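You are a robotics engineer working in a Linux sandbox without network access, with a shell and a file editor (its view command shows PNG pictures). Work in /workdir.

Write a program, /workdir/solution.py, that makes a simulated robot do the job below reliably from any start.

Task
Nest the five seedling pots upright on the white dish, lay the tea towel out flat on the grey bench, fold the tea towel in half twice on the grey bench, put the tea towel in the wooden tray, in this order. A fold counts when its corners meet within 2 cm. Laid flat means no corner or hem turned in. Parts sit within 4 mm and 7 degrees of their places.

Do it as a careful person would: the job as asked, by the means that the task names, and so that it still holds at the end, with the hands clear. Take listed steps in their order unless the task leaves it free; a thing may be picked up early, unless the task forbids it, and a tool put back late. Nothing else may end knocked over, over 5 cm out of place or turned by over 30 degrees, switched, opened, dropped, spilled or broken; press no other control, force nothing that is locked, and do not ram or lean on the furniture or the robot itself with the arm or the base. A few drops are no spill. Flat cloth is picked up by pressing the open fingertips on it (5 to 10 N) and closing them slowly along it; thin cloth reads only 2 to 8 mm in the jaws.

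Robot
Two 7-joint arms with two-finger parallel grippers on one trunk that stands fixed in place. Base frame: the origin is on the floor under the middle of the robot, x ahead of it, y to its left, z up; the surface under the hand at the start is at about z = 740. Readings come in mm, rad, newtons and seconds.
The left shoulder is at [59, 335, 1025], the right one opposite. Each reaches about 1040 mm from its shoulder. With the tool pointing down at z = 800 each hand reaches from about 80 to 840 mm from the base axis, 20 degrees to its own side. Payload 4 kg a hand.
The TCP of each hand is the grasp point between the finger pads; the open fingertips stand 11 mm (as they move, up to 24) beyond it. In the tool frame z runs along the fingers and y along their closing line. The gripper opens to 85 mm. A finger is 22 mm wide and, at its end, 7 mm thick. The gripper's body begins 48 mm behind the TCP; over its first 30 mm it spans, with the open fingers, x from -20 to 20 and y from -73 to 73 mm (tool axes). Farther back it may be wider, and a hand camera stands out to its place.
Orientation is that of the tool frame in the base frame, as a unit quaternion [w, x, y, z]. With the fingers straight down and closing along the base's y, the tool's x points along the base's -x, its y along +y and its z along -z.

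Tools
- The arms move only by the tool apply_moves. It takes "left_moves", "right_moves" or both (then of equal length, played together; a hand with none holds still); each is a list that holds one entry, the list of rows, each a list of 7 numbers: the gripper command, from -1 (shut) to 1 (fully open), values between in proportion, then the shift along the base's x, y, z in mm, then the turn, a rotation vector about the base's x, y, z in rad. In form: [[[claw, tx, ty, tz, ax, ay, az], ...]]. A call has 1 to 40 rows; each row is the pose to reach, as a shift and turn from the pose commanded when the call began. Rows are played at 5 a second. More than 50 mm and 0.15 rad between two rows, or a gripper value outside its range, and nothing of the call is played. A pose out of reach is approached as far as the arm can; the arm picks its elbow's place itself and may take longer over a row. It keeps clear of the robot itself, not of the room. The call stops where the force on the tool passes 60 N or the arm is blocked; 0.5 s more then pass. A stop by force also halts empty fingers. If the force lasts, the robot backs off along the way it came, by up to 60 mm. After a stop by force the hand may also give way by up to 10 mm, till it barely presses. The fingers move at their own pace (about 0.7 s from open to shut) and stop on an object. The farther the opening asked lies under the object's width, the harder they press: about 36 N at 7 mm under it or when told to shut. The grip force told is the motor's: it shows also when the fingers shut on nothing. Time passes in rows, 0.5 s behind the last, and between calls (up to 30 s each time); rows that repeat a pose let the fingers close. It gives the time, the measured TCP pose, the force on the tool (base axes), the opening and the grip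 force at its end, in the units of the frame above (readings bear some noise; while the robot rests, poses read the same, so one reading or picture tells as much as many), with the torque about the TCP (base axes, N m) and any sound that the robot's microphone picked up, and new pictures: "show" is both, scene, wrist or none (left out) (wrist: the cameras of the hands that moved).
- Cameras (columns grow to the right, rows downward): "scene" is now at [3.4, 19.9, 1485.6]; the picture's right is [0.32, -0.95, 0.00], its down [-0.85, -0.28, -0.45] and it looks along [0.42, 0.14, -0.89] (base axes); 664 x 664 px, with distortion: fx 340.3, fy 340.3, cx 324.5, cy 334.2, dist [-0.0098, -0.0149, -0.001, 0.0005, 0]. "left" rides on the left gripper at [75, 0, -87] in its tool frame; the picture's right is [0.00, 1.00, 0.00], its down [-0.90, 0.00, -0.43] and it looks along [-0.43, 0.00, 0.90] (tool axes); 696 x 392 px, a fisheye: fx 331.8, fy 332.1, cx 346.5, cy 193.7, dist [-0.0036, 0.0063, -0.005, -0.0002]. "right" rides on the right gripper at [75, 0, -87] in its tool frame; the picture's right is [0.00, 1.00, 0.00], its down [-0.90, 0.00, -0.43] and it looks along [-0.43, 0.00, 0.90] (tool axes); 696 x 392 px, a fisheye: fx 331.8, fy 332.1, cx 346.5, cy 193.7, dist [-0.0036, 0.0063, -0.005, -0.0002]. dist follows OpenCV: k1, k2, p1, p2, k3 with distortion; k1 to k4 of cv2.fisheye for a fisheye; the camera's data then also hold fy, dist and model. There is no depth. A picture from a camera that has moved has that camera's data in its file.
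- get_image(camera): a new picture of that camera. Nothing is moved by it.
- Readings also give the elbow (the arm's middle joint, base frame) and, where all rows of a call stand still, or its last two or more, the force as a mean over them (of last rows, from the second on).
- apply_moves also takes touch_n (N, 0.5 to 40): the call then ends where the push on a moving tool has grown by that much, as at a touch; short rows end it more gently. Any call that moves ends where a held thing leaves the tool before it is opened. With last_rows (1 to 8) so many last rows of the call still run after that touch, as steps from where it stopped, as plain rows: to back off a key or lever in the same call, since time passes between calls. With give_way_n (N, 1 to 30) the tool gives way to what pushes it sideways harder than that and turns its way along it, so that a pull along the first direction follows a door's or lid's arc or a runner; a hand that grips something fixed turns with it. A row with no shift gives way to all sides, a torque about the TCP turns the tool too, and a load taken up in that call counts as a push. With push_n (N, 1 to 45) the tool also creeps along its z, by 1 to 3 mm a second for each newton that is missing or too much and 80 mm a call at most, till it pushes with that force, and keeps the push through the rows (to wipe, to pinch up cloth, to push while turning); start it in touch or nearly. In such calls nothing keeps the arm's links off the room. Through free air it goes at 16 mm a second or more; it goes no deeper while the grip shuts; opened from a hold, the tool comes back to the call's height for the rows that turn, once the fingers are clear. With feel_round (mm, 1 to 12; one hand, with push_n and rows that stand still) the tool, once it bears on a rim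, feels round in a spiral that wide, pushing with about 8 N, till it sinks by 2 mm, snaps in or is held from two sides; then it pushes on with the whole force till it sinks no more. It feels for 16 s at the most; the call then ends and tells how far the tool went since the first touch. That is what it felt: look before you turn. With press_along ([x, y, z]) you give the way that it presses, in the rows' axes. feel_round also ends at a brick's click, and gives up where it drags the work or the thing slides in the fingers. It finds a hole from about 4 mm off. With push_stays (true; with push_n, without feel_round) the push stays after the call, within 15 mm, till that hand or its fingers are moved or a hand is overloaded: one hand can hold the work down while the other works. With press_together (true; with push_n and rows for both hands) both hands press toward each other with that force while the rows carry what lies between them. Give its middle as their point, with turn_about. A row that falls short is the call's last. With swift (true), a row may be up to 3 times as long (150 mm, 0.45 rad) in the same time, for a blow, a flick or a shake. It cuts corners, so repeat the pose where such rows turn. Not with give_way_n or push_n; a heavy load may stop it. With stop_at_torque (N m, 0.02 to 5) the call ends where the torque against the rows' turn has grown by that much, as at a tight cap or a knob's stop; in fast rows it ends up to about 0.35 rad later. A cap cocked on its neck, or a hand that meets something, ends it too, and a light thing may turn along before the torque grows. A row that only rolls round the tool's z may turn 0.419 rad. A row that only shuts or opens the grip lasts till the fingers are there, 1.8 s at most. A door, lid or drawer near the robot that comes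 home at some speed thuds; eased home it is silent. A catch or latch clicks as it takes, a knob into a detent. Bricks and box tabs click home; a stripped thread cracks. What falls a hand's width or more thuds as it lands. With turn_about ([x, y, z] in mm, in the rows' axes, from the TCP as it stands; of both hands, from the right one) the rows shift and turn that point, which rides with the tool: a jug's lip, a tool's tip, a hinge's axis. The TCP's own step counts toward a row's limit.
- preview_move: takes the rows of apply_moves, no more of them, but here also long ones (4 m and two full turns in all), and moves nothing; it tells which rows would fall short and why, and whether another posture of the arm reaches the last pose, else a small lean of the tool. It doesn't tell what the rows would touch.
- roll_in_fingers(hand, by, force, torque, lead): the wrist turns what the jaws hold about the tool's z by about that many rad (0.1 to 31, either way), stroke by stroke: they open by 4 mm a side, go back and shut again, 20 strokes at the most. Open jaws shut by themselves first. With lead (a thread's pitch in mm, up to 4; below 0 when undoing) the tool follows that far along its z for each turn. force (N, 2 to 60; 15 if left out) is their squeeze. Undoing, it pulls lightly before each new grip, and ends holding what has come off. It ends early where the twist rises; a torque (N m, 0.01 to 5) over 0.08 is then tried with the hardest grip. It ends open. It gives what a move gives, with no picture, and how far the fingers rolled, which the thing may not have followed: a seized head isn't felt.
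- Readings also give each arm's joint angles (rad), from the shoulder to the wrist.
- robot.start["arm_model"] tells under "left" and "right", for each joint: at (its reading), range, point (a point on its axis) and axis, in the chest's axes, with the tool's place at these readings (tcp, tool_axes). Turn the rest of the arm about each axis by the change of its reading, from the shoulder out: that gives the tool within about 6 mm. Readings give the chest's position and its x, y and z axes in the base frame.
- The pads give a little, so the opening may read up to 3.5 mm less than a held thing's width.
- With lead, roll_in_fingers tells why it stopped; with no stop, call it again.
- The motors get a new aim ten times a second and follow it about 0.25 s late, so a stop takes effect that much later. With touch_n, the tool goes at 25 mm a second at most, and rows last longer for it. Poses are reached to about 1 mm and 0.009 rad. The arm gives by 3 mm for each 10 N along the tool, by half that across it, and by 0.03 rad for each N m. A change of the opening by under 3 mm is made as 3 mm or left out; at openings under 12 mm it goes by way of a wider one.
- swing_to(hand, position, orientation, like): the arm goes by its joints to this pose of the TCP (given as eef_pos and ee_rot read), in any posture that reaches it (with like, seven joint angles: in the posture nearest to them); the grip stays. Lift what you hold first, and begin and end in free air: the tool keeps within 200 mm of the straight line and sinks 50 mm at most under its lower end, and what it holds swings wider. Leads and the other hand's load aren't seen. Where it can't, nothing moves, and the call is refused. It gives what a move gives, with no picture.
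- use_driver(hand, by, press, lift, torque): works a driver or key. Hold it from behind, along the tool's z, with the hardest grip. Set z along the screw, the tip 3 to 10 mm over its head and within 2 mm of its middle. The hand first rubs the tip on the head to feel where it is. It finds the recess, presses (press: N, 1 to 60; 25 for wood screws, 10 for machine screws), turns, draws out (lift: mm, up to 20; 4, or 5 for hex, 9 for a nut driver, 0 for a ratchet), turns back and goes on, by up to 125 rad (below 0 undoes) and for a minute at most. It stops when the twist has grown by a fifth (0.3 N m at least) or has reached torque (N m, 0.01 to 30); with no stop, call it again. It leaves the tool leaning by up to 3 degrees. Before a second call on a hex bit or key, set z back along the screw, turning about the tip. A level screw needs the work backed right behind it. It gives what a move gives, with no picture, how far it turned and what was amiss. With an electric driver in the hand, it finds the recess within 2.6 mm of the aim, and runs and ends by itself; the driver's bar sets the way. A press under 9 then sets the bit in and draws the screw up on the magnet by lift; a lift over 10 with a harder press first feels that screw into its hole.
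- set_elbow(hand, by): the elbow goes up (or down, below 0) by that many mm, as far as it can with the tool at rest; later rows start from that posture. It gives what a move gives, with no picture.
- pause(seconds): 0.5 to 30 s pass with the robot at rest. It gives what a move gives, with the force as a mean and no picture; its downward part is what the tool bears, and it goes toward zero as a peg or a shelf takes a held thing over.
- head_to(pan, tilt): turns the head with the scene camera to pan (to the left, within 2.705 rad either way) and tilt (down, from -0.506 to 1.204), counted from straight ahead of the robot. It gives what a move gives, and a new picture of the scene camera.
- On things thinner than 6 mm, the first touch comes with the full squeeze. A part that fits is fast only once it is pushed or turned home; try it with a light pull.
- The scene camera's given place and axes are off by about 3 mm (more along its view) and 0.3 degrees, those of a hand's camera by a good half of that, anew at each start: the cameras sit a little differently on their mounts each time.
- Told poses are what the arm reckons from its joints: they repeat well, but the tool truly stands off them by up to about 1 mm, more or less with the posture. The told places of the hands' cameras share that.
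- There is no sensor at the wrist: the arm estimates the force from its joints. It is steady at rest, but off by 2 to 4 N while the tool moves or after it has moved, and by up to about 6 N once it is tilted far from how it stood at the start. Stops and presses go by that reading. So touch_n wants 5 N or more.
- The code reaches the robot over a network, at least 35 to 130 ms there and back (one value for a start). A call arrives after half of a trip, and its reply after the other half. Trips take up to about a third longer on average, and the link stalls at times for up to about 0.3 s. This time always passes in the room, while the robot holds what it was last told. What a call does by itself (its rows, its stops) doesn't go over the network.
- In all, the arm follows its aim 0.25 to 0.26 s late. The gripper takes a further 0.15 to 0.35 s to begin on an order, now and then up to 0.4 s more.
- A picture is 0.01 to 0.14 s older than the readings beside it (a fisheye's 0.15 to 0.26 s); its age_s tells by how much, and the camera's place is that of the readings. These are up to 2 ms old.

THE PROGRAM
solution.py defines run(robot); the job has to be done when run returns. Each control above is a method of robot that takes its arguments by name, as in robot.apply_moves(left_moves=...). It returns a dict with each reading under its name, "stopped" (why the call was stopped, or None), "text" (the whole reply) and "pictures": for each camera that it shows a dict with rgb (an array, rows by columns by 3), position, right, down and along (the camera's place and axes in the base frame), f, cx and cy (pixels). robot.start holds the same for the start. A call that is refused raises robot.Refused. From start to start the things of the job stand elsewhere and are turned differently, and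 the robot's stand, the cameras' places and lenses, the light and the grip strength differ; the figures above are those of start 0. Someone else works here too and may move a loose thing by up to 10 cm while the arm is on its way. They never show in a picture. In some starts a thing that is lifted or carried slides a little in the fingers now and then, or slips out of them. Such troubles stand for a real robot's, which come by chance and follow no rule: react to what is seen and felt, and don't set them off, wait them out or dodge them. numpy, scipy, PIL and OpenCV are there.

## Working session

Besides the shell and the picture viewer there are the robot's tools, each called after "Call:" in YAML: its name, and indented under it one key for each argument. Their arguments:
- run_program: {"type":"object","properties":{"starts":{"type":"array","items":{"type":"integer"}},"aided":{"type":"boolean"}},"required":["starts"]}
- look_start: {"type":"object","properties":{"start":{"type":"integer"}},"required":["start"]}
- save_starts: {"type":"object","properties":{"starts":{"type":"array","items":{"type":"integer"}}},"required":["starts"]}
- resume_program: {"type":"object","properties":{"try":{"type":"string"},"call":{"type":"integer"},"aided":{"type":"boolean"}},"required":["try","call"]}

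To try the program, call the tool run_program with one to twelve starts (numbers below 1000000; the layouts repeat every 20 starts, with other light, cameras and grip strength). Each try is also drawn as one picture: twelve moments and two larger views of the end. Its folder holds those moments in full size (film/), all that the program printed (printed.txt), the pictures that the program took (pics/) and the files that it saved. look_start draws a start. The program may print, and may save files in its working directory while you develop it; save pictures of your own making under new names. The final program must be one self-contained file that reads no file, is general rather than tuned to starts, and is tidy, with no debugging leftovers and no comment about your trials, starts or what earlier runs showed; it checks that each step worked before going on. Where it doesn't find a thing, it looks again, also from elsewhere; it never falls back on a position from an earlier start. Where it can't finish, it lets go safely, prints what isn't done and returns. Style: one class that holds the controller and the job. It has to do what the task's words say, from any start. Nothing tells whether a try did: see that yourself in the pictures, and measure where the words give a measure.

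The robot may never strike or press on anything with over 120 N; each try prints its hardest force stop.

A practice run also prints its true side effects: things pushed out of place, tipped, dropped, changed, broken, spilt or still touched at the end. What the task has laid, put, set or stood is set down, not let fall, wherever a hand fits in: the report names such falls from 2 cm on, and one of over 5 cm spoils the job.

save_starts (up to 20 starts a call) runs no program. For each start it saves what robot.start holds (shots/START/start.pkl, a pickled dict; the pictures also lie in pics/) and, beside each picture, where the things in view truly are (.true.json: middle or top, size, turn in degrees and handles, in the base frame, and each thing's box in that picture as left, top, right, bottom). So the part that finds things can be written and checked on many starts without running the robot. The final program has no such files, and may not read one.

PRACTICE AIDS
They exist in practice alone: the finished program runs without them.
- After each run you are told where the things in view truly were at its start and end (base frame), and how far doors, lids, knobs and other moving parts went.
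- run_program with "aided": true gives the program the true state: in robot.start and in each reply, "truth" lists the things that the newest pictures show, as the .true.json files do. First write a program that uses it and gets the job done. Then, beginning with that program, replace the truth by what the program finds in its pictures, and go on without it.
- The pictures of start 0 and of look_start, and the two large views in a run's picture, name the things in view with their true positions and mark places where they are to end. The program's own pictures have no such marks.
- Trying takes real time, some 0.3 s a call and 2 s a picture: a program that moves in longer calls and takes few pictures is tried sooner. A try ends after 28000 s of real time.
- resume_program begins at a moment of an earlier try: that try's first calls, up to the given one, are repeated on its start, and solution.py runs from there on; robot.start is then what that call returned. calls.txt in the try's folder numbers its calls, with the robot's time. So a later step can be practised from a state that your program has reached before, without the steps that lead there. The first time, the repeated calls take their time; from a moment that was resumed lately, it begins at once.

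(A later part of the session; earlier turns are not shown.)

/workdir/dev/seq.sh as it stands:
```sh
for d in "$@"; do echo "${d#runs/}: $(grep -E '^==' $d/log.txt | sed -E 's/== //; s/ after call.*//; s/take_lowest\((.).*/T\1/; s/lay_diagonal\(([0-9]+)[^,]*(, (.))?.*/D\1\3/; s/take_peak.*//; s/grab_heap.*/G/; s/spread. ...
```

Call:
run_program:
  starts: [100,102,103,104,109,110,112,113,114,117,101,108]
  aided: true

```text
start 100: the program ran to its end; ended at 732 s after 376 calls; force stops 0; side effects: none; picture: runs/025_start100/film.png
truly, at the start (base frame, mm): white dish middle [507.0, 508.0, 746.0], turned -81.0 degrees; seedling pot middle [267.0, 610.0, 768.0], turned -66.0 degrees; seedling pot middle [284.0, 511.0, 768.0], turned -86.0 degrees; seedling pot middle [355.0, 600.0, 768.0], turned -85.0 degrees; seedling pot middle [400.0, 497.0, 768.0], turned -69.0 degrees; seedling pot middle [490.0, 595.0, 768.0], turned -90.0 degrees; tea towel middle [448.0, 157.0, 766.0], its own corners [[466.0, 305.0, 741.0], [388.0, 157.0, 743.0], [527.0, 68.0, 741.0], [435.0, 153.0, 816.0]], 20% lying open; grey bench top [580.0, 180.0, 740.0], turned 90.0 degrees; linen tray top [392.0, -193.0, 746.0], turned -81.0 degrees; wooden tray middle [392.0, -193.0, 755.0], turned -81.0 degrees
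truly, at the end (base frame, mm): white dish middle [507.0, 508.0, 746.0], turned -81.0 degrees; seedling pot middle [267.0, 610.0, 768.0], turned -66.0 degrees; seedling pot middle [298.0, 531.0, 768.0], turned -70.0 degrees; seedling pot middle [355.0, 600.0, 768.0], turned -85.0 degrees; seedling pot middle [400.0, 497.0, 768.0], turned -69.0 degrees; seedling pot middle [490.0, 595.0, 768.0], turned -90.0 degrees; tea towel middle [396.0, -203.0, 751.0], its own corners [[503.0, -108.0, 753.0], [501.0, -109.0, 754.0], [501.0, -103.0, 756.0], [507.0, -118.0, 762.0]], 26% lying open; grey bench top [580.0, 180.0, 740.0], turned 90.0 degrees; linen tray top [392.0, -193.0, 746.0], turned -81.0 degrees
Starting the towel again: done
Starting the towel again: done
   job.work()
    ~~~~~~~~^^
  File "solution.py", line 1065, in work
    self.handle_towel()
    ~~~~~~~~~~~~~~~~~^^
  File "solution.py", line 1058, in handle_towel
    self.let_go()
    ~~~~~~~~~~~^^
  File "solution.py", line 1217, in let_go
    raise RuntimeError("enough")
RuntimeError: enough

start 102: the program ran to its end; ended at 800 s after 426 calls; force stops 0; side effects: none; picture: runs/025_start102/film.png
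truly, at the start (base frame, mm): white dish middle [516.0, 462.0, 746.0], turned -72.0 degrees; seedling pot middle [278.0, 589.0, 768.0], turned -87.0 degrees; seedling pot middle [291.0, 503.0, 768.0], turned -110.0 degrees; seedling pot middle [407.0, 607.0, 768.0], turned -84.0 degrees; seedling pot middle [382.0, 470.0, 768.0], turned -76.0 degrees; seedling pot middle [490.0, 595.0, 768.0], turned -90.0 degrees; tea towel middle [448.0, 157.0, 766.0], its own corners [[466.0, 305.0, 741.0], [388.0, 157.0, 743.0], [527.0, 68.0, 741.0], [435.0, 153.0, 816.0]], 20% lying open; grey bench top [580.0, 180.0, 740.0], turned 90.0 degrees; linen tray top [477.0, -170.0, 746.0], turned -72.0 degrees; wooden tray middle [477.0, -170.0, 755.0], turned -72.0 degrees
truly, at the end (base frame, mm): white dish middle [516.0, 462.0, 746.0], turned -72.0 degrees; seedling pot middle [278.0, 589.0, 768.0], turned -87.0 degrees; seedling pot middle [315.0, 523.0, 768.0], turned -100.0 degrees; seedling pot middle [407.0, 607.0, 768.0], turned -84.0 degrees; seedling pot middle [382.0, 470.0, 768.0], turned -76.0 degrees; seedling pot middle [490.0, 595.0, 768.0], turned -90.0 degrees; tea towel middle [473.0, -178.0, 751.0], its own corners [[542.0, -54.0, 750.0], [556.0, -63.0, 747.0], [579.0, -79.0, 752.0], [542.0, -52.0, 755.0]], 26% lying open; grey bench top [580.0, 180.0, 740.0], turned 90.0 degrees; linen tray top [478.0, -175.0, 746.0], turned -73.0 degrees
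Starting the towel again: done
Starting the towel again: done
   job.work()
    ~~~~~~~~^^
  File "solution.py", line 1065, in work
    self.handle_towel()
    ~~~~~~~~~~~~~~~~~^^
  File "solution.py", line 1058, in handle_towel
    self.let_go()
    ~~~~~~~~~~~^^
  File "solution.py", line 1217, in let_go
    raise RuntimeError("enough")
RuntimeError: enough

start 103: the program ran to its end; ended at 802 s after 455 calls; force stops 0; side effects: none; picture: runs/025_start103/film.png
truly, at the start (base frame, mm): white dish middle [514.0, 488.0, 746.0], turned -100.0 degrees; seedling pot middle [300.0, 631.0, 768.0], turned -81.0 degrees; seedling pot middle [278.0, 513.0, 768.0], turned -97.0 degrees; seedling pot middle [401.0, 613.0, 768.0], turned -110.0 degrees; seedling pot middle [380.0, 501.0, 768.0], turned -79.0 degrees; seedling pot middle [483.0, 583.0, 768.0], turned -88.0 degrees; tea towel middle [448.0, 157.0, 766.0], its own corners [[466.0, 305.0, 741.0], [388.0, 157.0, 743.0], [527.0, 68.0, 741.0], [435.0, 153.0, 816.0]], 20% lying open; grey bench top [580.0, 180.0, 740.0], turned 90.0 degrees; linen tray top [470.0, -206.0, 746.0], turned -68.0 degrees; wooden tray middle [470.0, -206.0, 755.0], turned -68.0 degrees
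truly, at the end (base frame, mm): white dish middle [514.0, 488.0, 746.0], turned -100.0 degrees; seedling pot middle [300.0, 631.0, 768.0], turned -81.0 degrees; seedling pot middle [288.0, 531.0, 768.0], turned -74.0 degrees; seedling pot middle [401.0, 613.0, 768.0], turned -110.0 degrees; seedling pot middle [380.0, 501.0, 768.0], turned -79.0 degrees; seedling pot middle [483.0, 583.0, 768.0], turned -88.0 degrees; tea towel middle [452.0, 199.0, 741.0], its own corners [[206.0, 31.0, 741.0], [700.0, 30.0, 751.0], [698.0, 374.0, 748.0], [206.0, 366.0, 741.0]], 99% lying open; grey bench top [580.0, 180.0, 740.0], turned 90.0 degrees; linen tray top [470.0, -206.0, 746.0], turned -68.0 degrees
Starting the towel again: done
Starting the towel again: the towel does not lie flat
   job.work()
    ~~~~~~~~^^
  File "solution.py", line 1065, in work
    self.handle_towel()
    ~~~~~~~~~~~~~~~~~^^
  File "solution.py", line 1058, in handle_towel
    self.let_go()
    ~~~~~~~~~~~^^
  File "solution.py", line 1217, in let_go
    raise RuntimeError("enough")
RuntimeError: enough

start 104: the program ran to its end; ended at 773 s after 423 calls; force stops 0; side effects: none; picture: runs/025_start104/film.png
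truly, at the start (base frame, mm): white dish middle [510.0, 474.0, 746.0], turned -116.0 degrees; seedling pot middle [275.0, 618.0, 768.0], turned -79.0 degrees; seedling pot middle [281.0, 508.0, 768.0], turned -96.0 degrees; seedling pot middle [380.0, 598.0, 768.0], turned -64.0 degrees; seedling pot middle [407.0, 503.0, 768.0], turned -88.0 degrees; seedling pot middle [480.0, 590.0, 768.0], turned -127.0 degrees; tea towel middle [448.0, 157.0, 766.0], its own corners [[466.0, 305.0, 741.0], [388.0, 157.0, 743.0], [527.0, 68.0, 741.0], [435.0, 153.0, 816.0]], 20% lying open; grey bench top [580.0, 180.0, 740.0], turned 90.0 degrees; linen tray top [414.0, -221.0, 746.0], turned -112.0 degrees; wooden tray middle [414.0, -221.0, 755.0], turned -112.0 degrees
truly, at the end (base frame, mm): white dish middle [510.0, 474.0, 746.0], turned -116.0 degrees; seedling pot middle [275.0, 618.0, 768.0], turned -79.0 degrees; seedling pot middle [299.0, 547.0, 768.0], turned -98.0 degrees; seedling pot middle [380.0, 598.0, 768.0], turned -64.0 degrees; seedling pot middle [407.0, 503.0, 768.0], turned -88.0 degrees; seedling pot middle [480.0, 590.0, 768.0], turned -127.0 degrees; tea towel middle [415.0, -221.0, 752.0], its own corners [[541.0, -168.0, 749.0], [539.0, -159.0, 748.0], [561.0, -198.0, 748.0], [556.0, -193.0, 748.0]], 26% lying open; grey bench top [580.0, 180.0, 740.0], turned 90.0 degrees; linen tray top [413.0, -221.0, 746.0], turned -112.0 degrees; wooden tray middle [413.0, -221.0, 755.0], turned -112.0 degrees
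Starting the towel again: done
Starting the towel again: done
   job.work()
    ~~~~~~~~^^
  File "solution.py", line 1065, in work
    self.handle_towel()
    ~~~~~~~~~~~~~~~~~^^
  File "solution.py", line 1058, in handle_towel
    self.let_go()
    ~~~~~~~~~~~^^
  File "solution.py", line 1217, in let_go
    raise RuntimeError("enough")
RuntimeError: enough

start 109: the program ran to its end; ended at 645 s after 374 calls; force stops 1, the hardest at 67 N; side effects: none; picture: runs/025_start109/film.png
truly, at the start (base frame, mm): white dish middle [508.0, 472.0, 746.0], turned -96.0 degrees; seedling pot middle [273.0, 582.0, 768.0], turned -109.0 degrees; seedling pot middle [290.0, 500.0, 768.0], turned -90.0 degrees; seedling pot middle [376.0, 601.0, 768.0], turned -86.0 degrees; seedling pot middle [377.0, 475.0, 768.0], turned -80.0 degrees; seedling pot middle [480.0, 598.0, 768.0], turned -95.0 degrees; tea towel middle [448.0, 157.0, 766.0], its own corners [[466.0, 305.0, 741.0], [388.0, 156.0, 743.0], [527.0, 67.0, 741.0], [435.0, 152.0, 816.0]], 20% lying open; grey bench top [580.0, 180.0, 740.0], turned 90.0 degrees; linen tray top [414.0, -227.0, 746.0], turned -103.0 degrees; wooden tray middle [414.0, -227.0, 755.0], turned -103.0 degrees
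truly, at the end (base frame, mm): white dish middle [508.0, 472.0, 746.0], turned -96.0 degrees; seedling pot middle [273.0, 582.0, 768.0], turned -109.0 degrees; seedling pot middle [319.0, 520.0, 768.0], turned -89.0 degrees; seedling pot middle [376.0, 601.0, 768.0], turned -86.0 degrees; seedling pot middle [377.0, 475.0, 768.0], turned -80.0 degrees; seedling pot middle [480.0, 598.0, 768.0], turned -95.0 degrees; tea towel middle [500.0, 208.0, 760.0], its own corners [[479.0, 117.0, 741.0], [569.0, 226.0, 741.0], [549.0, 184.0, 756.0], [383.0, 151.0, 741.0]], 23% lying open; grey bench top [580.0, 180.0, 740.0], turned 90.0 degrees; linen tray top [414.0, -227.0, 746.0], turned -103.0 degrees; wooden tray middle [414.0, -227.0, 755.0], turned -103.0 degrees
Starting the towel again: done
Starting the towel again: stopped in row 12 (left hand): the force on the tool passed its limit at 67 N (the readings are from after the stop) (hand on the other arm); the commanded pose is now the measured one
   job.work()
    ~~~~~~~~^^
  File "solution.py", line 1065, in work
    self.handle_towel()
    ~~~~~~~~~~~~~~~~~^^
  File "solution.py", line 1058, in handle_towel
    self.let_go()
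    ~~~~~~~~~~~^^
  File "solution.py", line 1217, in let_go
    raise RuntimeError("enough")
RuntimeError: enough

start 110: the program ran to its end; ended at 790 s after 429 calls; force stops 0; side effects: none; picture: runs/025_start110/film.png
truly, at the start (base frame, mm): white dish middle [512.0, 497.0, 746.0], turned -107.0 degrees; seedling pot middle [298.0, 580.0, 768.0], turned -74.0 degrees; seedling pot middle [281.0, 494.0, 768.0], turned -89.0 degrees; seedling pot middle [401.0, 599.0, 768.0], turned -96.0 degrees; seedling pot middle [391.0, 511.0, 768.0], turned -80.0 degrees; seedling pot middle [490.0, 595.0, 768.0], turned -90.0 degrees; tea towel middle [448.0, 157.0, 766.0], its own corners [[466.0, 305.0, 741.0], [388.0, 156.0, 743.0], [527.0, 67.0, 741.0], [435.0, 152.0, 816.0]], 20% lying open; grey bench top [580.0, 180.0, 740.0], turned 90.0 degrees; linen tray top [406.0, -212.0, 746.0], turned -87.0 degrees; wooden tray middle [406.0, -212.0, 755.0], turned -87.0 degrees
truly, at the end (base frame, mm): white dish middle [512.0, 497.0, 746.0], turned -107.0 degrees; seedling pot middle [298.0, 580.0, 768.0], turned -74.0 degrees; seedling pot middle [322.0, 515.0, 768.0], turned -164.0 degrees; seedling pot middle [401.0, 599.0, 768.0], turned -96.0 degrees; seedling pot middle [391.0, 511.0, 768.0], turned -80.0 degrees; seedling pot middle [490.0, 595.0, 768.0], turned -90.0 degrees; tea towel middle [440.0, 144.0, 745.0], its own corners [[707.0, 17.0, 741.0], [241.0, 19.0, 762.0], [327.0, 296.0, 741.0], [556.0, 252.0, 741.0]], 69% lying open; grey bench top [580.0, 180.0, 740.0], turned 90.0 degrees; linen tray top [406.0, -212.0, 746.0], turned -87.0 degrees; wooden tray middle [406.0, -212.0, 755.0], turned -87.0 degrees
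Starting the towel again: the towel does not lie flat
Starting the towel again: a corner of the towel does not show
Starting the towel again: a corner of the towel does not show
Starting the towel again: the towel does not lie flat
   job.work()
    ~~~~~~~~^^
  File "solution.py", line 1065, in work
    self.handle_towel()
    ~~~~~~~~~~~~~~~~~^^
  File "solution.py", line 1058, in handle_towel
    self.let_go()
    ~~~~~~~~~~~^^
  File "solution.py", line 1217, in let_go
    raise RuntimeError("enough")
RuntimeError: enough

start 112: the program ran to its end; ended at 618 s after 368 calls; force stops 1, the hardest at 69 N; side effects: none; picture: runs/025_start112/film.png
truly, at the start (base frame, mm): white dish middle [508.0, 472.0, 746.0], turned -90.0 degrees; seedling pot middle [308.0, 633.0, 768.0], turned -78.0 degrees; seedling pot middle [280.0, 522.0, 768.0], turned -65.0 degrees; seedling pot middle [401.0, 580.0, 768.0], turned -93.0 degrees; seedling pot middle [405.0, 486.0, 768.0], turned -83.0 degrees; seedling pot middle [492.0, 583.0, 768.0], turned -102.0 degrees; tea towel middle [448.0, 157.0, 766.0], its own corners [[466.0, 305.0, 741.0], [388.0, 157.0, 743.0], [527.0, 68.0, 741.0], [435.0, 153.0, 816.0]], 20% lying open; grey bench top [580.0, 180.0, 740.0], turned 90.0 degrees; linen tray top [489.0, -127.0, 746.0], turned -79.0 degrees; wooden tray middle [489.0, -127.0, 755.0], turned -79.0 degrees
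truly, at the end (base frame, mm): white dish middle [508.0, 472.0, 746.0], turned -90.0 degrees; seedling pot middle [308.0, 633.0, 768.0], turned -78.0 degrees; seedling pot middle [285.0, 530.0, 768.0], turned -48.0 degrees; seedling pot middle [401.0, 580.0, 768.0], turned -93.0 degrees; seedling pot middle [405.0, 486.0, 768.0], turned -83.0 degrees; seedling pot middle [492.0, 583.0, 768.0], turned -102.0 degrees; tea towel middle [273.0, 342.0, 754.0], its own corners [[354.0, 480.0, 742.0], [344.0, 447.0, 741.0], [235.0, 140.0, 747.0], [262.0, 196.0, 753.0]], 26% lying open; grey bench top [580.0, 180.0, 740.0], turned 90.0 degrees; linen tray top [489.0, -127.0, 746.0], turned -79.0 degrees
Starting the towel again: bad second fold
Starting the towel again: a pose is out of reach
Starting the towel again: the towel slipped out
Starting the towel again: the towel slipped out
   job.work()
    ~~~~~~~~^^
  File "solution.py", line 1065, in work
    self.handle_towel()
    ~~~~~~~~~~~~~~~~~^^
  File "solution.py", line 1058, in handle_towel
    self.let_go()
    ~~~~~~~~~~~^^
  File "solution.py", line 1217, in let_go
    raise RuntimeError("enough")
RuntimeError: enough

start 113: the program ran to its end; ended at 675 s after 369 calls; force stops 0; side effects: none; picture: runs/025_start113/film.png
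truly, at the start (base frame, mm): white dish middle [507.0, 463.0, 746.0], turned -71.0 degrees; seedling pot middle [268.0, 620.0, 768.0], turned -99.0 degrees; seedling pot middle [285.0, 520.0, 768.0], turned -97.0 degrees; seedling pot middle [380.0, 618.0, 768.0], turned -111.0 degrees; seedling pot middle [387.0, 501.0, 768.0], turned -69.0 degrees; seedling pot middle [483.0, 595.0, 768.0], turned -84.0 degrees; tea towel middle [448.0, 157.0, 766.0], its own corners [[466.0, 305.0, 741.0], [388.0, 156.0, 743.0], [527.0, 67.0, 741.0], [435.0, 152.0, 816.0]], 20% lying open; grey bench top [580.0, 180.0, 740.0], turned 90.0 degrees; linen tray top [454.0, -138.0, 746.0], turned -74.0 degrees; wooden tray middle [454.0, -138.0, 755.0], turned -74.0 degrees
truly, at the end (base frame, mm): white dish middle [507.0, 463.0, 746.0], turned -71.0 degrees; seedling pot middle [268.0, 620.0, 768.0], turned -99.0 degrees; seedling pot middle [291.0, 529.0, 768.0], turned -82.0 degrees; seedling pot middle [380.0, 618.0, 768.0], turned -111.0 degrees; seedling pot middle [387.0, 501.0, 768.0], turned -69.0 degrees; seedling pot middle [483.0, 595.0, 768.0], turned -84.0 degrees; tea towel middle [456.0, 230.0, 741.0], its own corners [[702.0, 50.0, 741.0], [210.0, 70.0, 753.0], [209.0, 409.0, 741.0], [699.0, 390.0, 753.0]], 100% lying open; grey bench top [580.0, 180.0, 740.0], turned 90.0 degrees; linen tray top [454.0, -138.0, 746.0], turned -74.0 degrees
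Starting the towel again: done
Starting the towel again: the towel does not lie flat
   job.work()
    ~~~~~~~~^^
  File "solution.py", line 1065, in work
    self.handle_towel()
    ~~~~~~~~~~~~~~~~~^^
  File "solution.py", line 1058, in handle_towel
    self.let_go()
    ~~~~~~~~~~~^^
  File "solution.py", line 1217, in let_go
    raise RuntimeError("enough")
RuntimeError: enough

start 114: the program ran to its end; ended at 646 s after 356 calls; force stops 0; side effects: none; picture: runs/025_start114/film.png
truly, at the start (base frame, mm): white dish middle [504.0, 429.0, 746.0], turned -94.0 degrees; seedling pot middle [267.0, 541.0, 768.0], turned -121.0 degrees; seedling pot middle [292.0, 450.0, 768.0], turned -83.0 degrees; seedling pot middle [394.0, 567.0, 768.0], turned -93.0 degrees; seedling pot middle [405.0, 480.0, 768.0], turned -63.0 degrees; seedling pot middle [490.0, 545.0, 768.0], turned -90.0 degrees; tea towel middle [448.0, 107.0, 766.0], its own corners [[466.0, 255.0, 741.0], [388.0, 106.0, 743.0], [527.0, 17.0, 741.0], [435.0, 102.0, 816.0]], 20% lying open; grey bench top [580.0, 130.0, 740.0], turned 90.0 degrees; linen tray top [415.0, -197.0, 746.0], turned -116.0 degrees; wooden tray middle [415.0, -197.0, 755.0], turned -116.0 degrees
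truly, at the end (base frame, mm): white dish middle [504.0, 429.0, 746.0], turned -94.0 degrees; seedling pot middle [267.0, 541.0, 768.0], turned -121.0 degrees; seedling pot middle [327.0, 468.0, 768.0], turned -84.0 degrees; seedling pot middle [394.0, 567.0, 768.0], turned -93.0 degrees; seedling pot middle [405.0, 480.0, 768.0], turned -63.0 degrees; seedling pot middle [490.0, 545.0, 768.0], turned -90.0 degrees; tea towel middle [412.0, 183.0, 766.0], its own corners [[377.0, 176.0, 742.0], [387.0, 196.0, 741.0], [464.0, 151.0, 741.0], [502.0, 129.0, 741.0]], 15% lying open; grey bench top [580.0, 130.0, 740.0], turned 90.0 degrees; linen tray top [415.0, -197.0, 746.0], turned -116.0 degrees
Starting the towel again: the towel does not lie flat
Starting the towel again: a corner of the towel does not show
Starting the towel again: a corner of the towel does not show
Starting the towel again: the towel slipped out
   job.work()
    ~~~~~~~~^^
  File "solution.py", line 1065, in work
    self.handle_towel()
    ~~~~~~~~~~~~~~~~~^^
  File "solution.py", line 1058, in handle_towel
    self.let_go()
    ~~~~~~~~~~~^^
  File "solution.py", line 1217, in let_go
    raise RuntimeError("enough")
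RuntimeError: enough

start 117: the program ran to its end; ended at 615 s after 345 calls; force stops 0; side effects: none; picture: runs/025_start117/film.png
truly, at the start (base frame, mm): white dish middle [510.0, 482.0, 746.0], turned -95.0 degrees; seedling pot middle [271.0, 582.0, 768.0], turned -69.0 degrees; seedling pot middle [290.0, 492.0, 768.0], turned -88.0 degrees; seedling pot middle [398.0, 606.0, 768.0], turned -83.0 degrees; seedling pot middle [413.0, 498.0, 768.0], turned -93.0 degrees; seedling pot middle [491.0, 592.0, 768.0], turned -74.0 degrees; tea towel middle [448.0, 157.0, 766.0], its own corners [[466.0, 305.0, 741.0], [388.0, 157.0, 743.0], [527.0, 68.0, 741.0], [435.0, 153.0, 816.0]], 20% lying open; grey bench top [580.0, 180.0, 740.0], turned 90.0 degrees; linen tray top [408.0, -139.0, 746.0], turned -92.0 degrees; wooden tray middle [408.0, -139.0, 755.0], turned -92.0 degrees
truly, at the end (base frame, mm): white dish middle [510.0, 482.0, 746.0], turned -95.0 degrees; seedling pot middle [271.0, 582.0, 768.0], turned -69.0 degrees; seedling pot middle [339.0, 510.0, 768.0], turned -89.0 degrees; seedling pot middle [398.0, 606.0, 768.0], turned -83.0 degrees; seedling pot middle [413.0, 498.0, 768.0], turned -93.0 degrees; seedling pot middle [491.0, 592.0, 768.0], turned -74.0 degrees; tea towel middle [492.0, 208.0, 764.0], its own corners [[519.0, 206.0, 741.0], [366.0, 167.0, 741.0], [389.0, 268.0, 746.0], [581.0, 156.0, 741.0]], 20% lying open; linen tray top [408.0, -141.0, 746.0], turned -93.0 degrees
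Starting the towel again: done
Starting the towel again: the towel slipped out
   job.work()
    ~~~~~~~~^^
  File "solution.py", line 1065, in work
    self.handle_towel()
    ~~~~~~~~~~~~~~~~~^^
  File "solution.py", line 1058, in handle_towel
    self.let_go()
    ~~~~~~~~~~~^^
  File "solution.py", line 1217, in let_go
    raise RuntimeError("enough")
RuntimeError: enough

start 101: the program ran to its end; ended at 741 s after 415 calls; force stops 0; side effects: none; picture: runs/025_start101/film.png
truly, at the start (base frame, mm): white dish middle [506.0, 419.0, 746.0], turned -80.0 degrees; seedling pot middle [268.0, 535.0, 768.0], turned -103.0 degrees; seedling pot middle [279.0, 438.0, 768.0], turned -97.0 degrees; seedling pot middle [387.0, 573.0, 768.0], turned -80.0 degrees; seedling pot middle [391.0, 477.0, 768.0], turned -77.0 degrees; seedling pot middle [492.0, 543.0, 768.0], turned -118.0 degrees; tea towel middle [448.0, 107.0, 766.0], its own corners [[466.0, 255.0, 741.0], [388.0, 106.0, 743.0], [527.0, 17.0, 741.0], [435.0, 102.0, 816.0]], 20% lying open; grey bench top [580.0, 130.0, 740.0], turned 90.0 degrees; linen tray top [488.0, -188.0, 746.0], turned -71.0 degrees; wooden tray middle [488.0, -188.0, 755.0], turned -71.0 degrees
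truly, at the end (base frame, mm): white dish middle [506.0, 419.0, 746.0], turned -80.0 degrees; seedling pot middle [268.0, 535.0, 768.0], turned -103.0 degrees; seedling pot middle [311.0, 482.0, 764.0], turned -76.0 degrees; seedling pot middle [387.0, 573.0, 768.0], turned -80.0 degrees; seedling pot middle [391.0, 477.0, 768.0], turned -77.0 degrees; seedling pot middle [492.0, 543.0, 768.0], turned -118.0 degrees; tea towel middle [453.0, 169.0, 741.0], its own corners [[207.0, -6.0, 744.0], [704.0, 4.0, 741.0], [698.0, 346.0, 743.0], [202.0, 336.0, 741.0]], 100% lying open; grey bench top [580.0, 130.0, 740.0], turned 90.0 degrees; linen tray top [488.0, -189.0, 746.0], turned -71.0 degrees
Starting the towel again: done
Starting the towel again: the towel does not lie flat
   job.work()
    ~~~~~~~~^^
  File "solution.py", line 1065, in work
    self.handle_towel()
    ~~~~~~~~~~~~~~~~~^^
  File "solution.py", line 1058, in handle_towel
    self.let_go()
    ~~~~~~~~~~~^^
  File "solution.py", line 1217, in let_go
    raise RuntimeError("enough")
RuntimeError: enough

start 108: the program ran to its end; ended at 801 s after 429 calls; force stops 0; side effects: none; picture: runs/025_start108/film.png
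truly, at the start (base frame, mm): white dish middle [498.0, 548.0, 746.0], turned -69.0 degrees; seedling pot middle [263.0, 690.0, 768.0], turned -88.0 degrees; seedling pot middle [290.0, 597.0, 768.0], turned -92.0 degrees; seedling pot middle [373.0, 691.0, 768.0], turned -118.0 degrees; seedling pot middle [388.0, 593.0, 768.0], turned -86.0 degrees; seedling pot middle [487.0, 679.0, 768.0], turned -88.0 degrees; tea towel middle [448.0, 257.0, 766.0], its own corners [[466.0, 405.0, 741.0], [388.0, 256.0, 743.0], [527.0, 167.0, 741.0], [435.0, 252.0, 816.0]], 20% lying open; grey bench top [580.0, 280.0, 740.0], turned 90.0 degrees; linen tray top [422.0, -31.0, 746.0], turned -75.0 degrees; wooden tray middle [422.0, -31.0, 755.0], turned -75.0 degrees
truly, at the end (base frame, mm): white dish middle [498.0, 548.0, 746.0], turned -69.0 degrees; seedling pot middle [263.0, 690.0, 768.0], turned -88.0 degrees; seedling pot middle [501.0, 484.0, 764.0], turned 155.0 degrees; seedling pot middle [373.0, 691.0, 768.0], turned -118.0 degrees; seedling pot middle [434.0, 570.0, 768.0], turned -33.0 degrees; seedling pot middle [487.0, 679.0, 768.0], turned -88.0 degrees; tea towel middle [489.0, 309.0, 741.0], its own corners [[241.0, 484.0, 741.0], [733.0, 481.0, 744.0], [720.0, 156.0, 757.0], [243.0, 140.0, 747.0]], 98% lying open; grey bench top [580.0, 280.0, 740.0], turned 90.0 degrees; linen tray top [422.0, -31.0, 746.0], turned -75.0 degrees
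Starting the towel again: a corner of the towel does not show
Starting the towel again: the towel does not lie flat
Starting the towel again: the towel does not lie flat
   job.work()
    ~~~~~~~~^^
  File "solution.py", line 1065, in work
    self.handle_towel()
    ~~~~~~~~~~~~~~~~~^^
  File "solution.py", line 1058, in handle_towel
    self.let_go()
    ~~~~~~~~~~~^^
  File "solution.py", line 1217, in let_go
    raise RuntimeError("enough")
RuntimeError: enough
```

```bash
cd /workdir; bash dev/seq.sh runs/025_*; grep -E "^RES|^SHUT|^CHECK False|^TROUBLE" runs/025_start*/log.txt | cut -c1-260
```

```text
025_start100: G Tl Tr D575l Tl D572r S F1 F2 ST [ done] G Tl Tr D573l Tl D568r S F1 F2 ST [ done] 
025_start101: G Tl Tr D572l Tl D574r S F1 F2 ST [ done] G Tl Tr Tl Tr Tl D563l Tl D570r S [ the towel does not lie flat] 
025_start102: G Tl Tr D575l Tl D566r S F1 F2 ST [ done] G Tl Tr Tl D551l Tl D569r S F1 F2 ST [ done] 
025_start103: G Tl Tr Tl Tr D559l Tl D564r S F1 F2 ST [ done] G Tl Tr Tl Tr Tl D370l Tl D570r S [ the towel does not lie flat] 
025_start104: G Tl Tr D552l Tl D561r S F1 F2 ST [ done] G Tl Tr Tl D552l Tl D548r S F1 F2 ST [ done] 
025_start108: G Tl Tr Tl Tr D539l Tl D563r [ a corner of the towel does not show] G Tl Tr D563l Tl D526r S [ the towel does not lie flat] G Tl Tr D547l Tl D569r S [ the towel does not lie flat] 
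025_start109: G Tl Tr D561l Tl D576r S F1 F2 ST [ done] G Tl Tr Tl Tr Tl D353l [ stopped in row 12 (left hand): the force on the tool passed its limit at 67 N (the readings are from after the stop) (hand on the other arm); the commanded pose is now the measured one] 
025_start110: G Tl Tr D563l Tl D565r S [ the towel does not lie flat] G Tl Tr D572l Tl D488r [ a corner of the towel does not show] G Tl Tr D560l [ a corner of the towel does not show] G Tl Tr D556l Tl D542r S [ the towel does not lie flat] 
025_start112: G Tl Tr D574l Tl D565r S F1 F2 [ bad second fold] G Tl Tr Tl Tr Tl D309l [ a pose is out of reach] G [ the towel slipped out] G [ the towel slipped out] 
025_start113: G Tl Tr Tl Tr D573l Tl D567r S F1 F2 ST [ done] G Tl Tr D569l Tl D569r S [ the towel does not lie flat] 
025_start114: G Tl Tr D599l Tl D567r S [ the towel does not lie flat] G Tl Tr D561l Tl D504r [ a corner of the towel does not show] G Tl Tr D546l [ a corner of the towel does not show] G Tl [ the towel slipped out] 
025_start117: G Tl Tr Tl Tr D553l Tl D566r S F1 F2 ST [ done] G Tl Tr Tl D577l Tl D571r [ the towel slipped out] 
runs/025_start100/log.txt:RES1 True (2.0-5.0j, 0.0-7.0j) top (537.0+54.0j, 534.0+400.0j) pinch off 1.00
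runs/025_start100/log.txt:SHUT2 80 4.0 4.5 moved (2.0-39.0j, 0.0-34.0j, 0.0+32.0j, -1.0+34.0j)
runs/025_start100/log.txt:RES2 0.02 spread 22.8 (0.0+0.0j, -0.5+15.1j, -6.8+21.8j, -2.3+16.3j) z [753. 746. 745. 743.] corner 134.2+61.0j crease 7.8-90.1j <-1.2
runs/025_start100/log.txt:SHUT3 9.2 6.8 moved (2.7-3.3j, 3.1+0.7j, 3.9-1.4j, 2.9-1.3j)
runs/025_start100/log.txt:CHECK False the corners of the second fold do not meet quality 0.83 end 458.4-106.8j left (-7.50, 11.5) right (-3.50, -4.50)
runs/025_start100/log.txt:RES3 0.02 spread 38.6 (0.0+0.0j, -2.4+16.6j, -15.8+33.9j, -14.5+35.7j) z [758. 752. 751. 749.] corner 126.2+50.2j crease -2.8-86.9j <-2.1
runs/025_start100/log.txt:RES1 False (1.0-6.0j, 2.0-5.0j) top (534.0+57.0j, 535.0+400.0j) pinch off -0.75
runs/025_start100/log.txt:SHUT2 80 4.5 4.8 moved (9.0-44.0j, 11.0-41.0j, -1.0+32.0j, -1.0+34.0j)
runs/025_start100/log.txt:RES2 -0.04 spread 16.1 (0.0+0.0j, -0.3+16.1j, -2.2+8.3j, 0.4+4.0j) z [755. 749. 746. 744.] corner 127.6+71.8j crease 2.1-85.3j <-0.6
runs/025_start100/log.txt:SHUT3 31.5 8.0 moved (7.1-8.8j, 7.9-10.9j, 7.0-9.8j, 6.9-10.8j)
runs/025_start100/log.txt:RES3 -0.04 spread 16.2 (0.0+0.0j, -3.6+15.8j, -4.5+9.8j, -2.4+10.5j) z [762. 756. 754. 753.] corner 129.5+52.9j crease -1.9-99.0j <-0.6
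runs/025_start101/log.txt:RES1 False (5.0+4.0j, -2.0+3.0j) top (535.0+22.0j, 532.0+368.0j) pinch off 1.28
runs/025_start101/log.txt:SHUT2 80 3.9 5.1 moved (4.0-34.0j, 3.0-32.0j, -2.0+30.0j, 0.0+38.0j)
runs/025_start101/log.txt:RES2 0.02 spread 19.7 (0.0+0.0j, -1.8-3.7j, -3.5+12.0j, 0.5-7.3j) z [745. 744. 741. 741.] corner 137.6+66.0j crease 1.6-92.3j <-4.0
runs/025_start101/log.txt:SHUT3 6.6 6.6 moved (4.3-4.0j, 4.0-5.0j, 3.3-3.8j, 2.3-3.6j)
runs/025_start101/log.txt:RES3 0.02 spread 20.8 (0.0+0.0j, 0.3-2.2j, -5.6+14.6j, 0.3-5.4j) z [752. 751. 747. 747.] corner 123.5+70.4j crease -6.7-93.2j <-1.5
runs/025_start102/log.txt:RES1 False (0.0+2.0j, 3.0+1.0j) top (535.0+59.0j, 536.0+406.0j) pinch off -0.25
runs/025_start102/log.txt:SHUT2 80 7.2 3.6 moved (6.0-35.0j, 7.0-35.0j, 0.0+32.0j, 1.0+38.0j)
runs/025_start102/log.txt:CHECK False the corners of the second fold do not meet quality 0.97 end 507.4+191.3j left (5.50, 18.5) right (5.50, 2.50)
runs/025_start102/log.txt:RES2 0.02 spread 28.0 (0.0+0.0j, -3.5+2.8j, -13.6+23.2j, -2.6-2.5j) z [748. 747. 741. 741.] corner 131.7+76.6j crease 5.3-91.6j <0.4
runs/025_start102/log.txt:SHUT3 5.9 4.0 moved (2.7-1.6j, 2.5-2.6j, 3.5-2.8j, 2.3-3.5j)
runs/025_start102/log.txt:CHECK False the corners of the second fold do not meet quality 0.87 end 564.5-69.3j left (19.5, 18.5) right (-8.50, 2.50)
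runs/025_start102/log.txt:RES3 0.02 spread 21.5 (0.0+0.0j, 0.3-2.2j, 5.6+14.0j, 9.2-7.2j) z [753. 752. 748. 747.] corner 127.9+67.5j crease -3.3-90.6j <-6.7
runs/025_start102/log.txt:RES1 True (5.0-4.0j, 0.0+2.0j) top (533.0+57.0j, 533.0+406.0j) pinch off -2.00
runs/025_start102/log.txt:SHUT2 80 11.2 3.6 moved (-1.0-31.0j, -3.0-24.0j, -9.0+29.0j, -10.0+32.0j)
runs/025_start102/log.txt:CHECK False the corners of the second fold do not meet quality 0.87 end 460.5+193.4j left (8.50, 36.5) right (-0.50, -3.50)
runs/025_start102/log.txt:RES2 -0.04 spread 44.0 (0.0+0.0j, -27.7+34.3j, -24.7+28.6j, -27.5-9.6j) z [749. 750. 742. 741.] corner 121.4+90.0j crease 4.2-78.3j <3.1
runs/025_start102/log.txt:SHUT3 6.5 5.9 moved (4.7-7.1j, 8.2-4.8j, 7.4-3.6j, 6.5-3.4j)
runs/025_start102/log.txt:CHECK False the corners of the second fold do not meet quality 0.84 end 533.9-75.2j left (-4.50, 19.5) right (0.50, 2.50)
runs/025_start102/log.txt:RES3 -0.04 spread 45.8 (0.0+0.0j, -26.9+37.1j, -27.5+35.2j, -16.9+22.3j) z [752. 755. 750. 747.] corner 131.0+53.8j crease 2.8-92.8j <-3.2
runs/025_start103/log.txt:RES1 False (<90.0, 0.0+0.0j) top (534.0+58.0j, 533.0+403.0j) pinch off 1.25
runs/025_start103/log.txt:SHUT2 80 4.4 5.2 moved (5.0-34.0j, 4.0-34.0j, 3.0+40.0j, 2.0+39.0j)
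runs/025_start103/log.txt:RES2 -0.04 spread 12.2 (0.0+0.0j, -4.3+11.4j, -1.2+7.5j, -2.4+2.7j) z [751. 742. 742. 741.] corner 129.3+73.7j crease 3.6-88.1j <-0.6
runs/025_start103/log.txt:SHUT3 6.0 4.4 moved (-0.3-5.1j, 1.4-6.6j, 0.5-6.3j, 1.7-5.6j)
runs/025_start103/log.txt:CHECK False the corners of the second fold do not meet quality 0.88 end 537.1-74.5j left (0.50, 13.5) right (3.50, 0.50)
runs/025_start103/log.txt:RES3 -0.04 spread 32.6 (0.0+0.0j, -4.5+15.8j, -3.2+32.5j, -2.6+31.2j) z [758. 750. 749. 747.] corner 118.5+71.3j crease 1.6-78.8j <2.0
runs/025_start104/log.txt:RES1 True (1.0-4.0j, 2.0-8.0j) top (535.0+54.0j, 534.0+398.0j) pinch off 1.00
runs/025_start104/log.txt:SHUT2 80 5.6 5.2 moved (4.0-38.0j, 6.0-39.0j, -1.0+33.0j, 0.0+35.0j)
runs/025_start104/log.txt:RES2 0.02 spread 16.8 (0.0+0.0j, 0.9+16.7j, 0.9+12.6j, 3.1+8.0j) z [757. 745. 744. 741.] corner 127.4+68.9j crease 2.0-92.0j <-1.8
runs/025_start104/log.txt:SHUT3 5.2 7.3 moved (6.8-6.5j, 7.6-9.4j, 6.4-8.7j, 6.4-8.7j)
runs/025_start104/log.txt:RES3 0.02 spread 18.2 (0.0+0.0j, 4.6+1.9j, -5.7+13.9j, -4.0+17.8j) z [762. 751. 749. 747.] corner 119.1+72.1j crease 0.5-84.0j <2.9
runs/025_start104/log.txt:RES1 True (1.0+1.0j, 2.0+2.0j) top (534.0+56.0j, 535.0+404.0j) pinch off 0.25
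runs/025_start104/log.txt:SHUT2 80 4.5 3.5 moved (5.0-37.0j, 5.0-36.0j, -8.0+37.0j, -9.0+37.0j)
runs/025_start104/log.txt:RES2 -0.04 spread 27.5 (0.0+0.0j, -5.8+6.8j, -24.0+9.5j, -27.4+2.5j) z [743. 743. 743. 741.] corner 130.7+75.3j crease 5.1-95.1j <1.6
runs/025_start104/log.txt:SHUT3 7.3 4.9 moved (5.3-9.0j, 3.4-5.3j, 2.9-3.4j, 3.6-2.2j)
runs/025_start104/log.txt:RES3 -0.04 spread 44.8 (0.0+0.0j, -6.5+2.7j, -29.9+20.2j, -35.1+27.8j) z [748. 748. 749. 748.] corner 125.9+66.2j crease 5.0-88.9j <4.0
runs/025_start109/log.txt:RES1 False (1.0+1.0j, 1.0-2.0j) top (536.0+61.0j, 533.0+406.0j) pinch off -1.25
runs/025_start109/log.txt:SHUT2 80 4.3 4.1 moved (5.0-37.0j, 5.0-37.0j, 0.0+39.0j, -1.0+38.0j)
runs/025_start109/log.txt:RES2 -0.04 spread 15.6 (0.0+0.0j, -3.1+7.6j, -11.6+10.5j, -13.0-0.8j) z [748. 746. 743. 741.] corner 129.8+79.5j crease 6.0-90.7j <-1.3
runs/025_start109/log.txt:SHUT3 7.5 8.1 moved (4.7-4.4j, 4.1-0.4j, 4.1-0.4j, 5.1-0.3j)
runs/025_start109/log.txt:CHECK False the corners of the second fold do not meet quality 0.95 end 533.1-158.5j left (-11.5, 16.5) right (7.50, -0.50)
runs/025_start109/log.txt:RES3 -0.04 spread 43.4 (0.0+0.0j, -12.7+20.7j, -28.7+32.6j, -22.6+32.9j) z [753. 754. 764. 751.] corner 115.1+75.1j crease -2.2-82.3j <4.4
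runs/025_start112/log.txt:RES1 False (2.0+5.0j, 4.0+12.0j) top (534.0+65.0j, 535.0+408.0j) pinch off 0.75
runs/025_start112/log.txt:SHUT2 80 7.6 3.6 moved (3.0-33.0j, 2.0-25.0j, -10.0+18.0j, -9.0+22.0j)
runs/025_start112/log.txt:CHECK False the corners of the second fold do not meet quality 0.91 end 548.4+241.0j left (3.50, 31.5) right (4.50, -4.50)
runs/025_start112/log.txt:RES2 -0.04 spread 55.9 (0.0+0.0j, -14.9+9.9j, -33.7+44.5j, -23.9+26.2j) z [753. 750. 741. 741.] corner 125.6+81.0j crease 1.0-80.8j <3.0
runs/025_start113/log.txt:RES1 True (2.0-10.0j, 3.0-4.0j) top (537.0+54.0j, 535.0+403.0j) pinch off -1.50
runs/025_start113/log.txt:SHUT2 80 4.7 8.2 moved (5.0-39.0j, 7.0-39.0j, 0.0+32.0j, 0.0+37.0j)
runs/025_start113/log.txt:CHECK False the corners of the second fold do not meet quality 0.87 end 459.5+226.3j left (-0.50, 3.50) right (-15.5, -0.50)
runs/025_start113/log.txt:RES2 -0.04 spread 9.90 (0.0+0.0j, -1.5+8.4j, 0.7+3.9j, 4.1+0.2j) z [749. 748. 747. 741.] corner 128.4+76.4j crease 6.6-79.8j <-6.2
runs/025_start113/log.txt:SHUT3 24.2 12.9 moved (8.2-10.7j, 9.0-11.9j, 7.8-12.7j, 7.8-12.7j)
runs/025_start113/log.txt:CHECK False the corners of the second fold do not meet quality 0.85 end 493.5-38.3j left (-4.50, -4.50) right (-11.5, -2.50)
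runs/025_start113/log.txt:RES3 -0.04 spread 9.00 (0.0+0.0j, 2.2+0.4j, 4.0-4.3j, 8.6-2.5j) z [756. 754. 754. 748.] corner 107.1+72.8j crease -2.2-88.4j <0.1
runs/025_start117/log.txt:RES1 False (8.0+5.0j, 0.0+5.0j) top (536.0+59.0j, 534.0+405.0j) pinch off -0.50
runs/025_start117/log.txt:SHUT2 80 6.4 5.9 moved (4.0-36.0j, 3.0-32.0j, 2.0+34.0j, -1.0+35.0j)
runs/025_start117/log.txt:RES2 0.02 spread 20.6 (0.0+0.0j, 1.1-5.0j, -6.0-0.2j, -0.4-20.0j) z [748. 746. 742. 741.] corner 130.4+82.7j crease 3.2-86.2j <-0.7
runs/025_start117/log.txt:SHUT3 6.8 8.8 moved (7.1-4.8j, 7.2-7.8j, 7.2-6.8j, 5.2-7.8j)
runs/025_start117/log.txt:RES3 0.02 spread 18.0 (0.0+0.0j, 2.2-3.9j, <2.6, 6.8-16.7j) z [753. 751. 749. 747.] corner 120.5+72.4j crease -1.4-96.9j <-0.7
```

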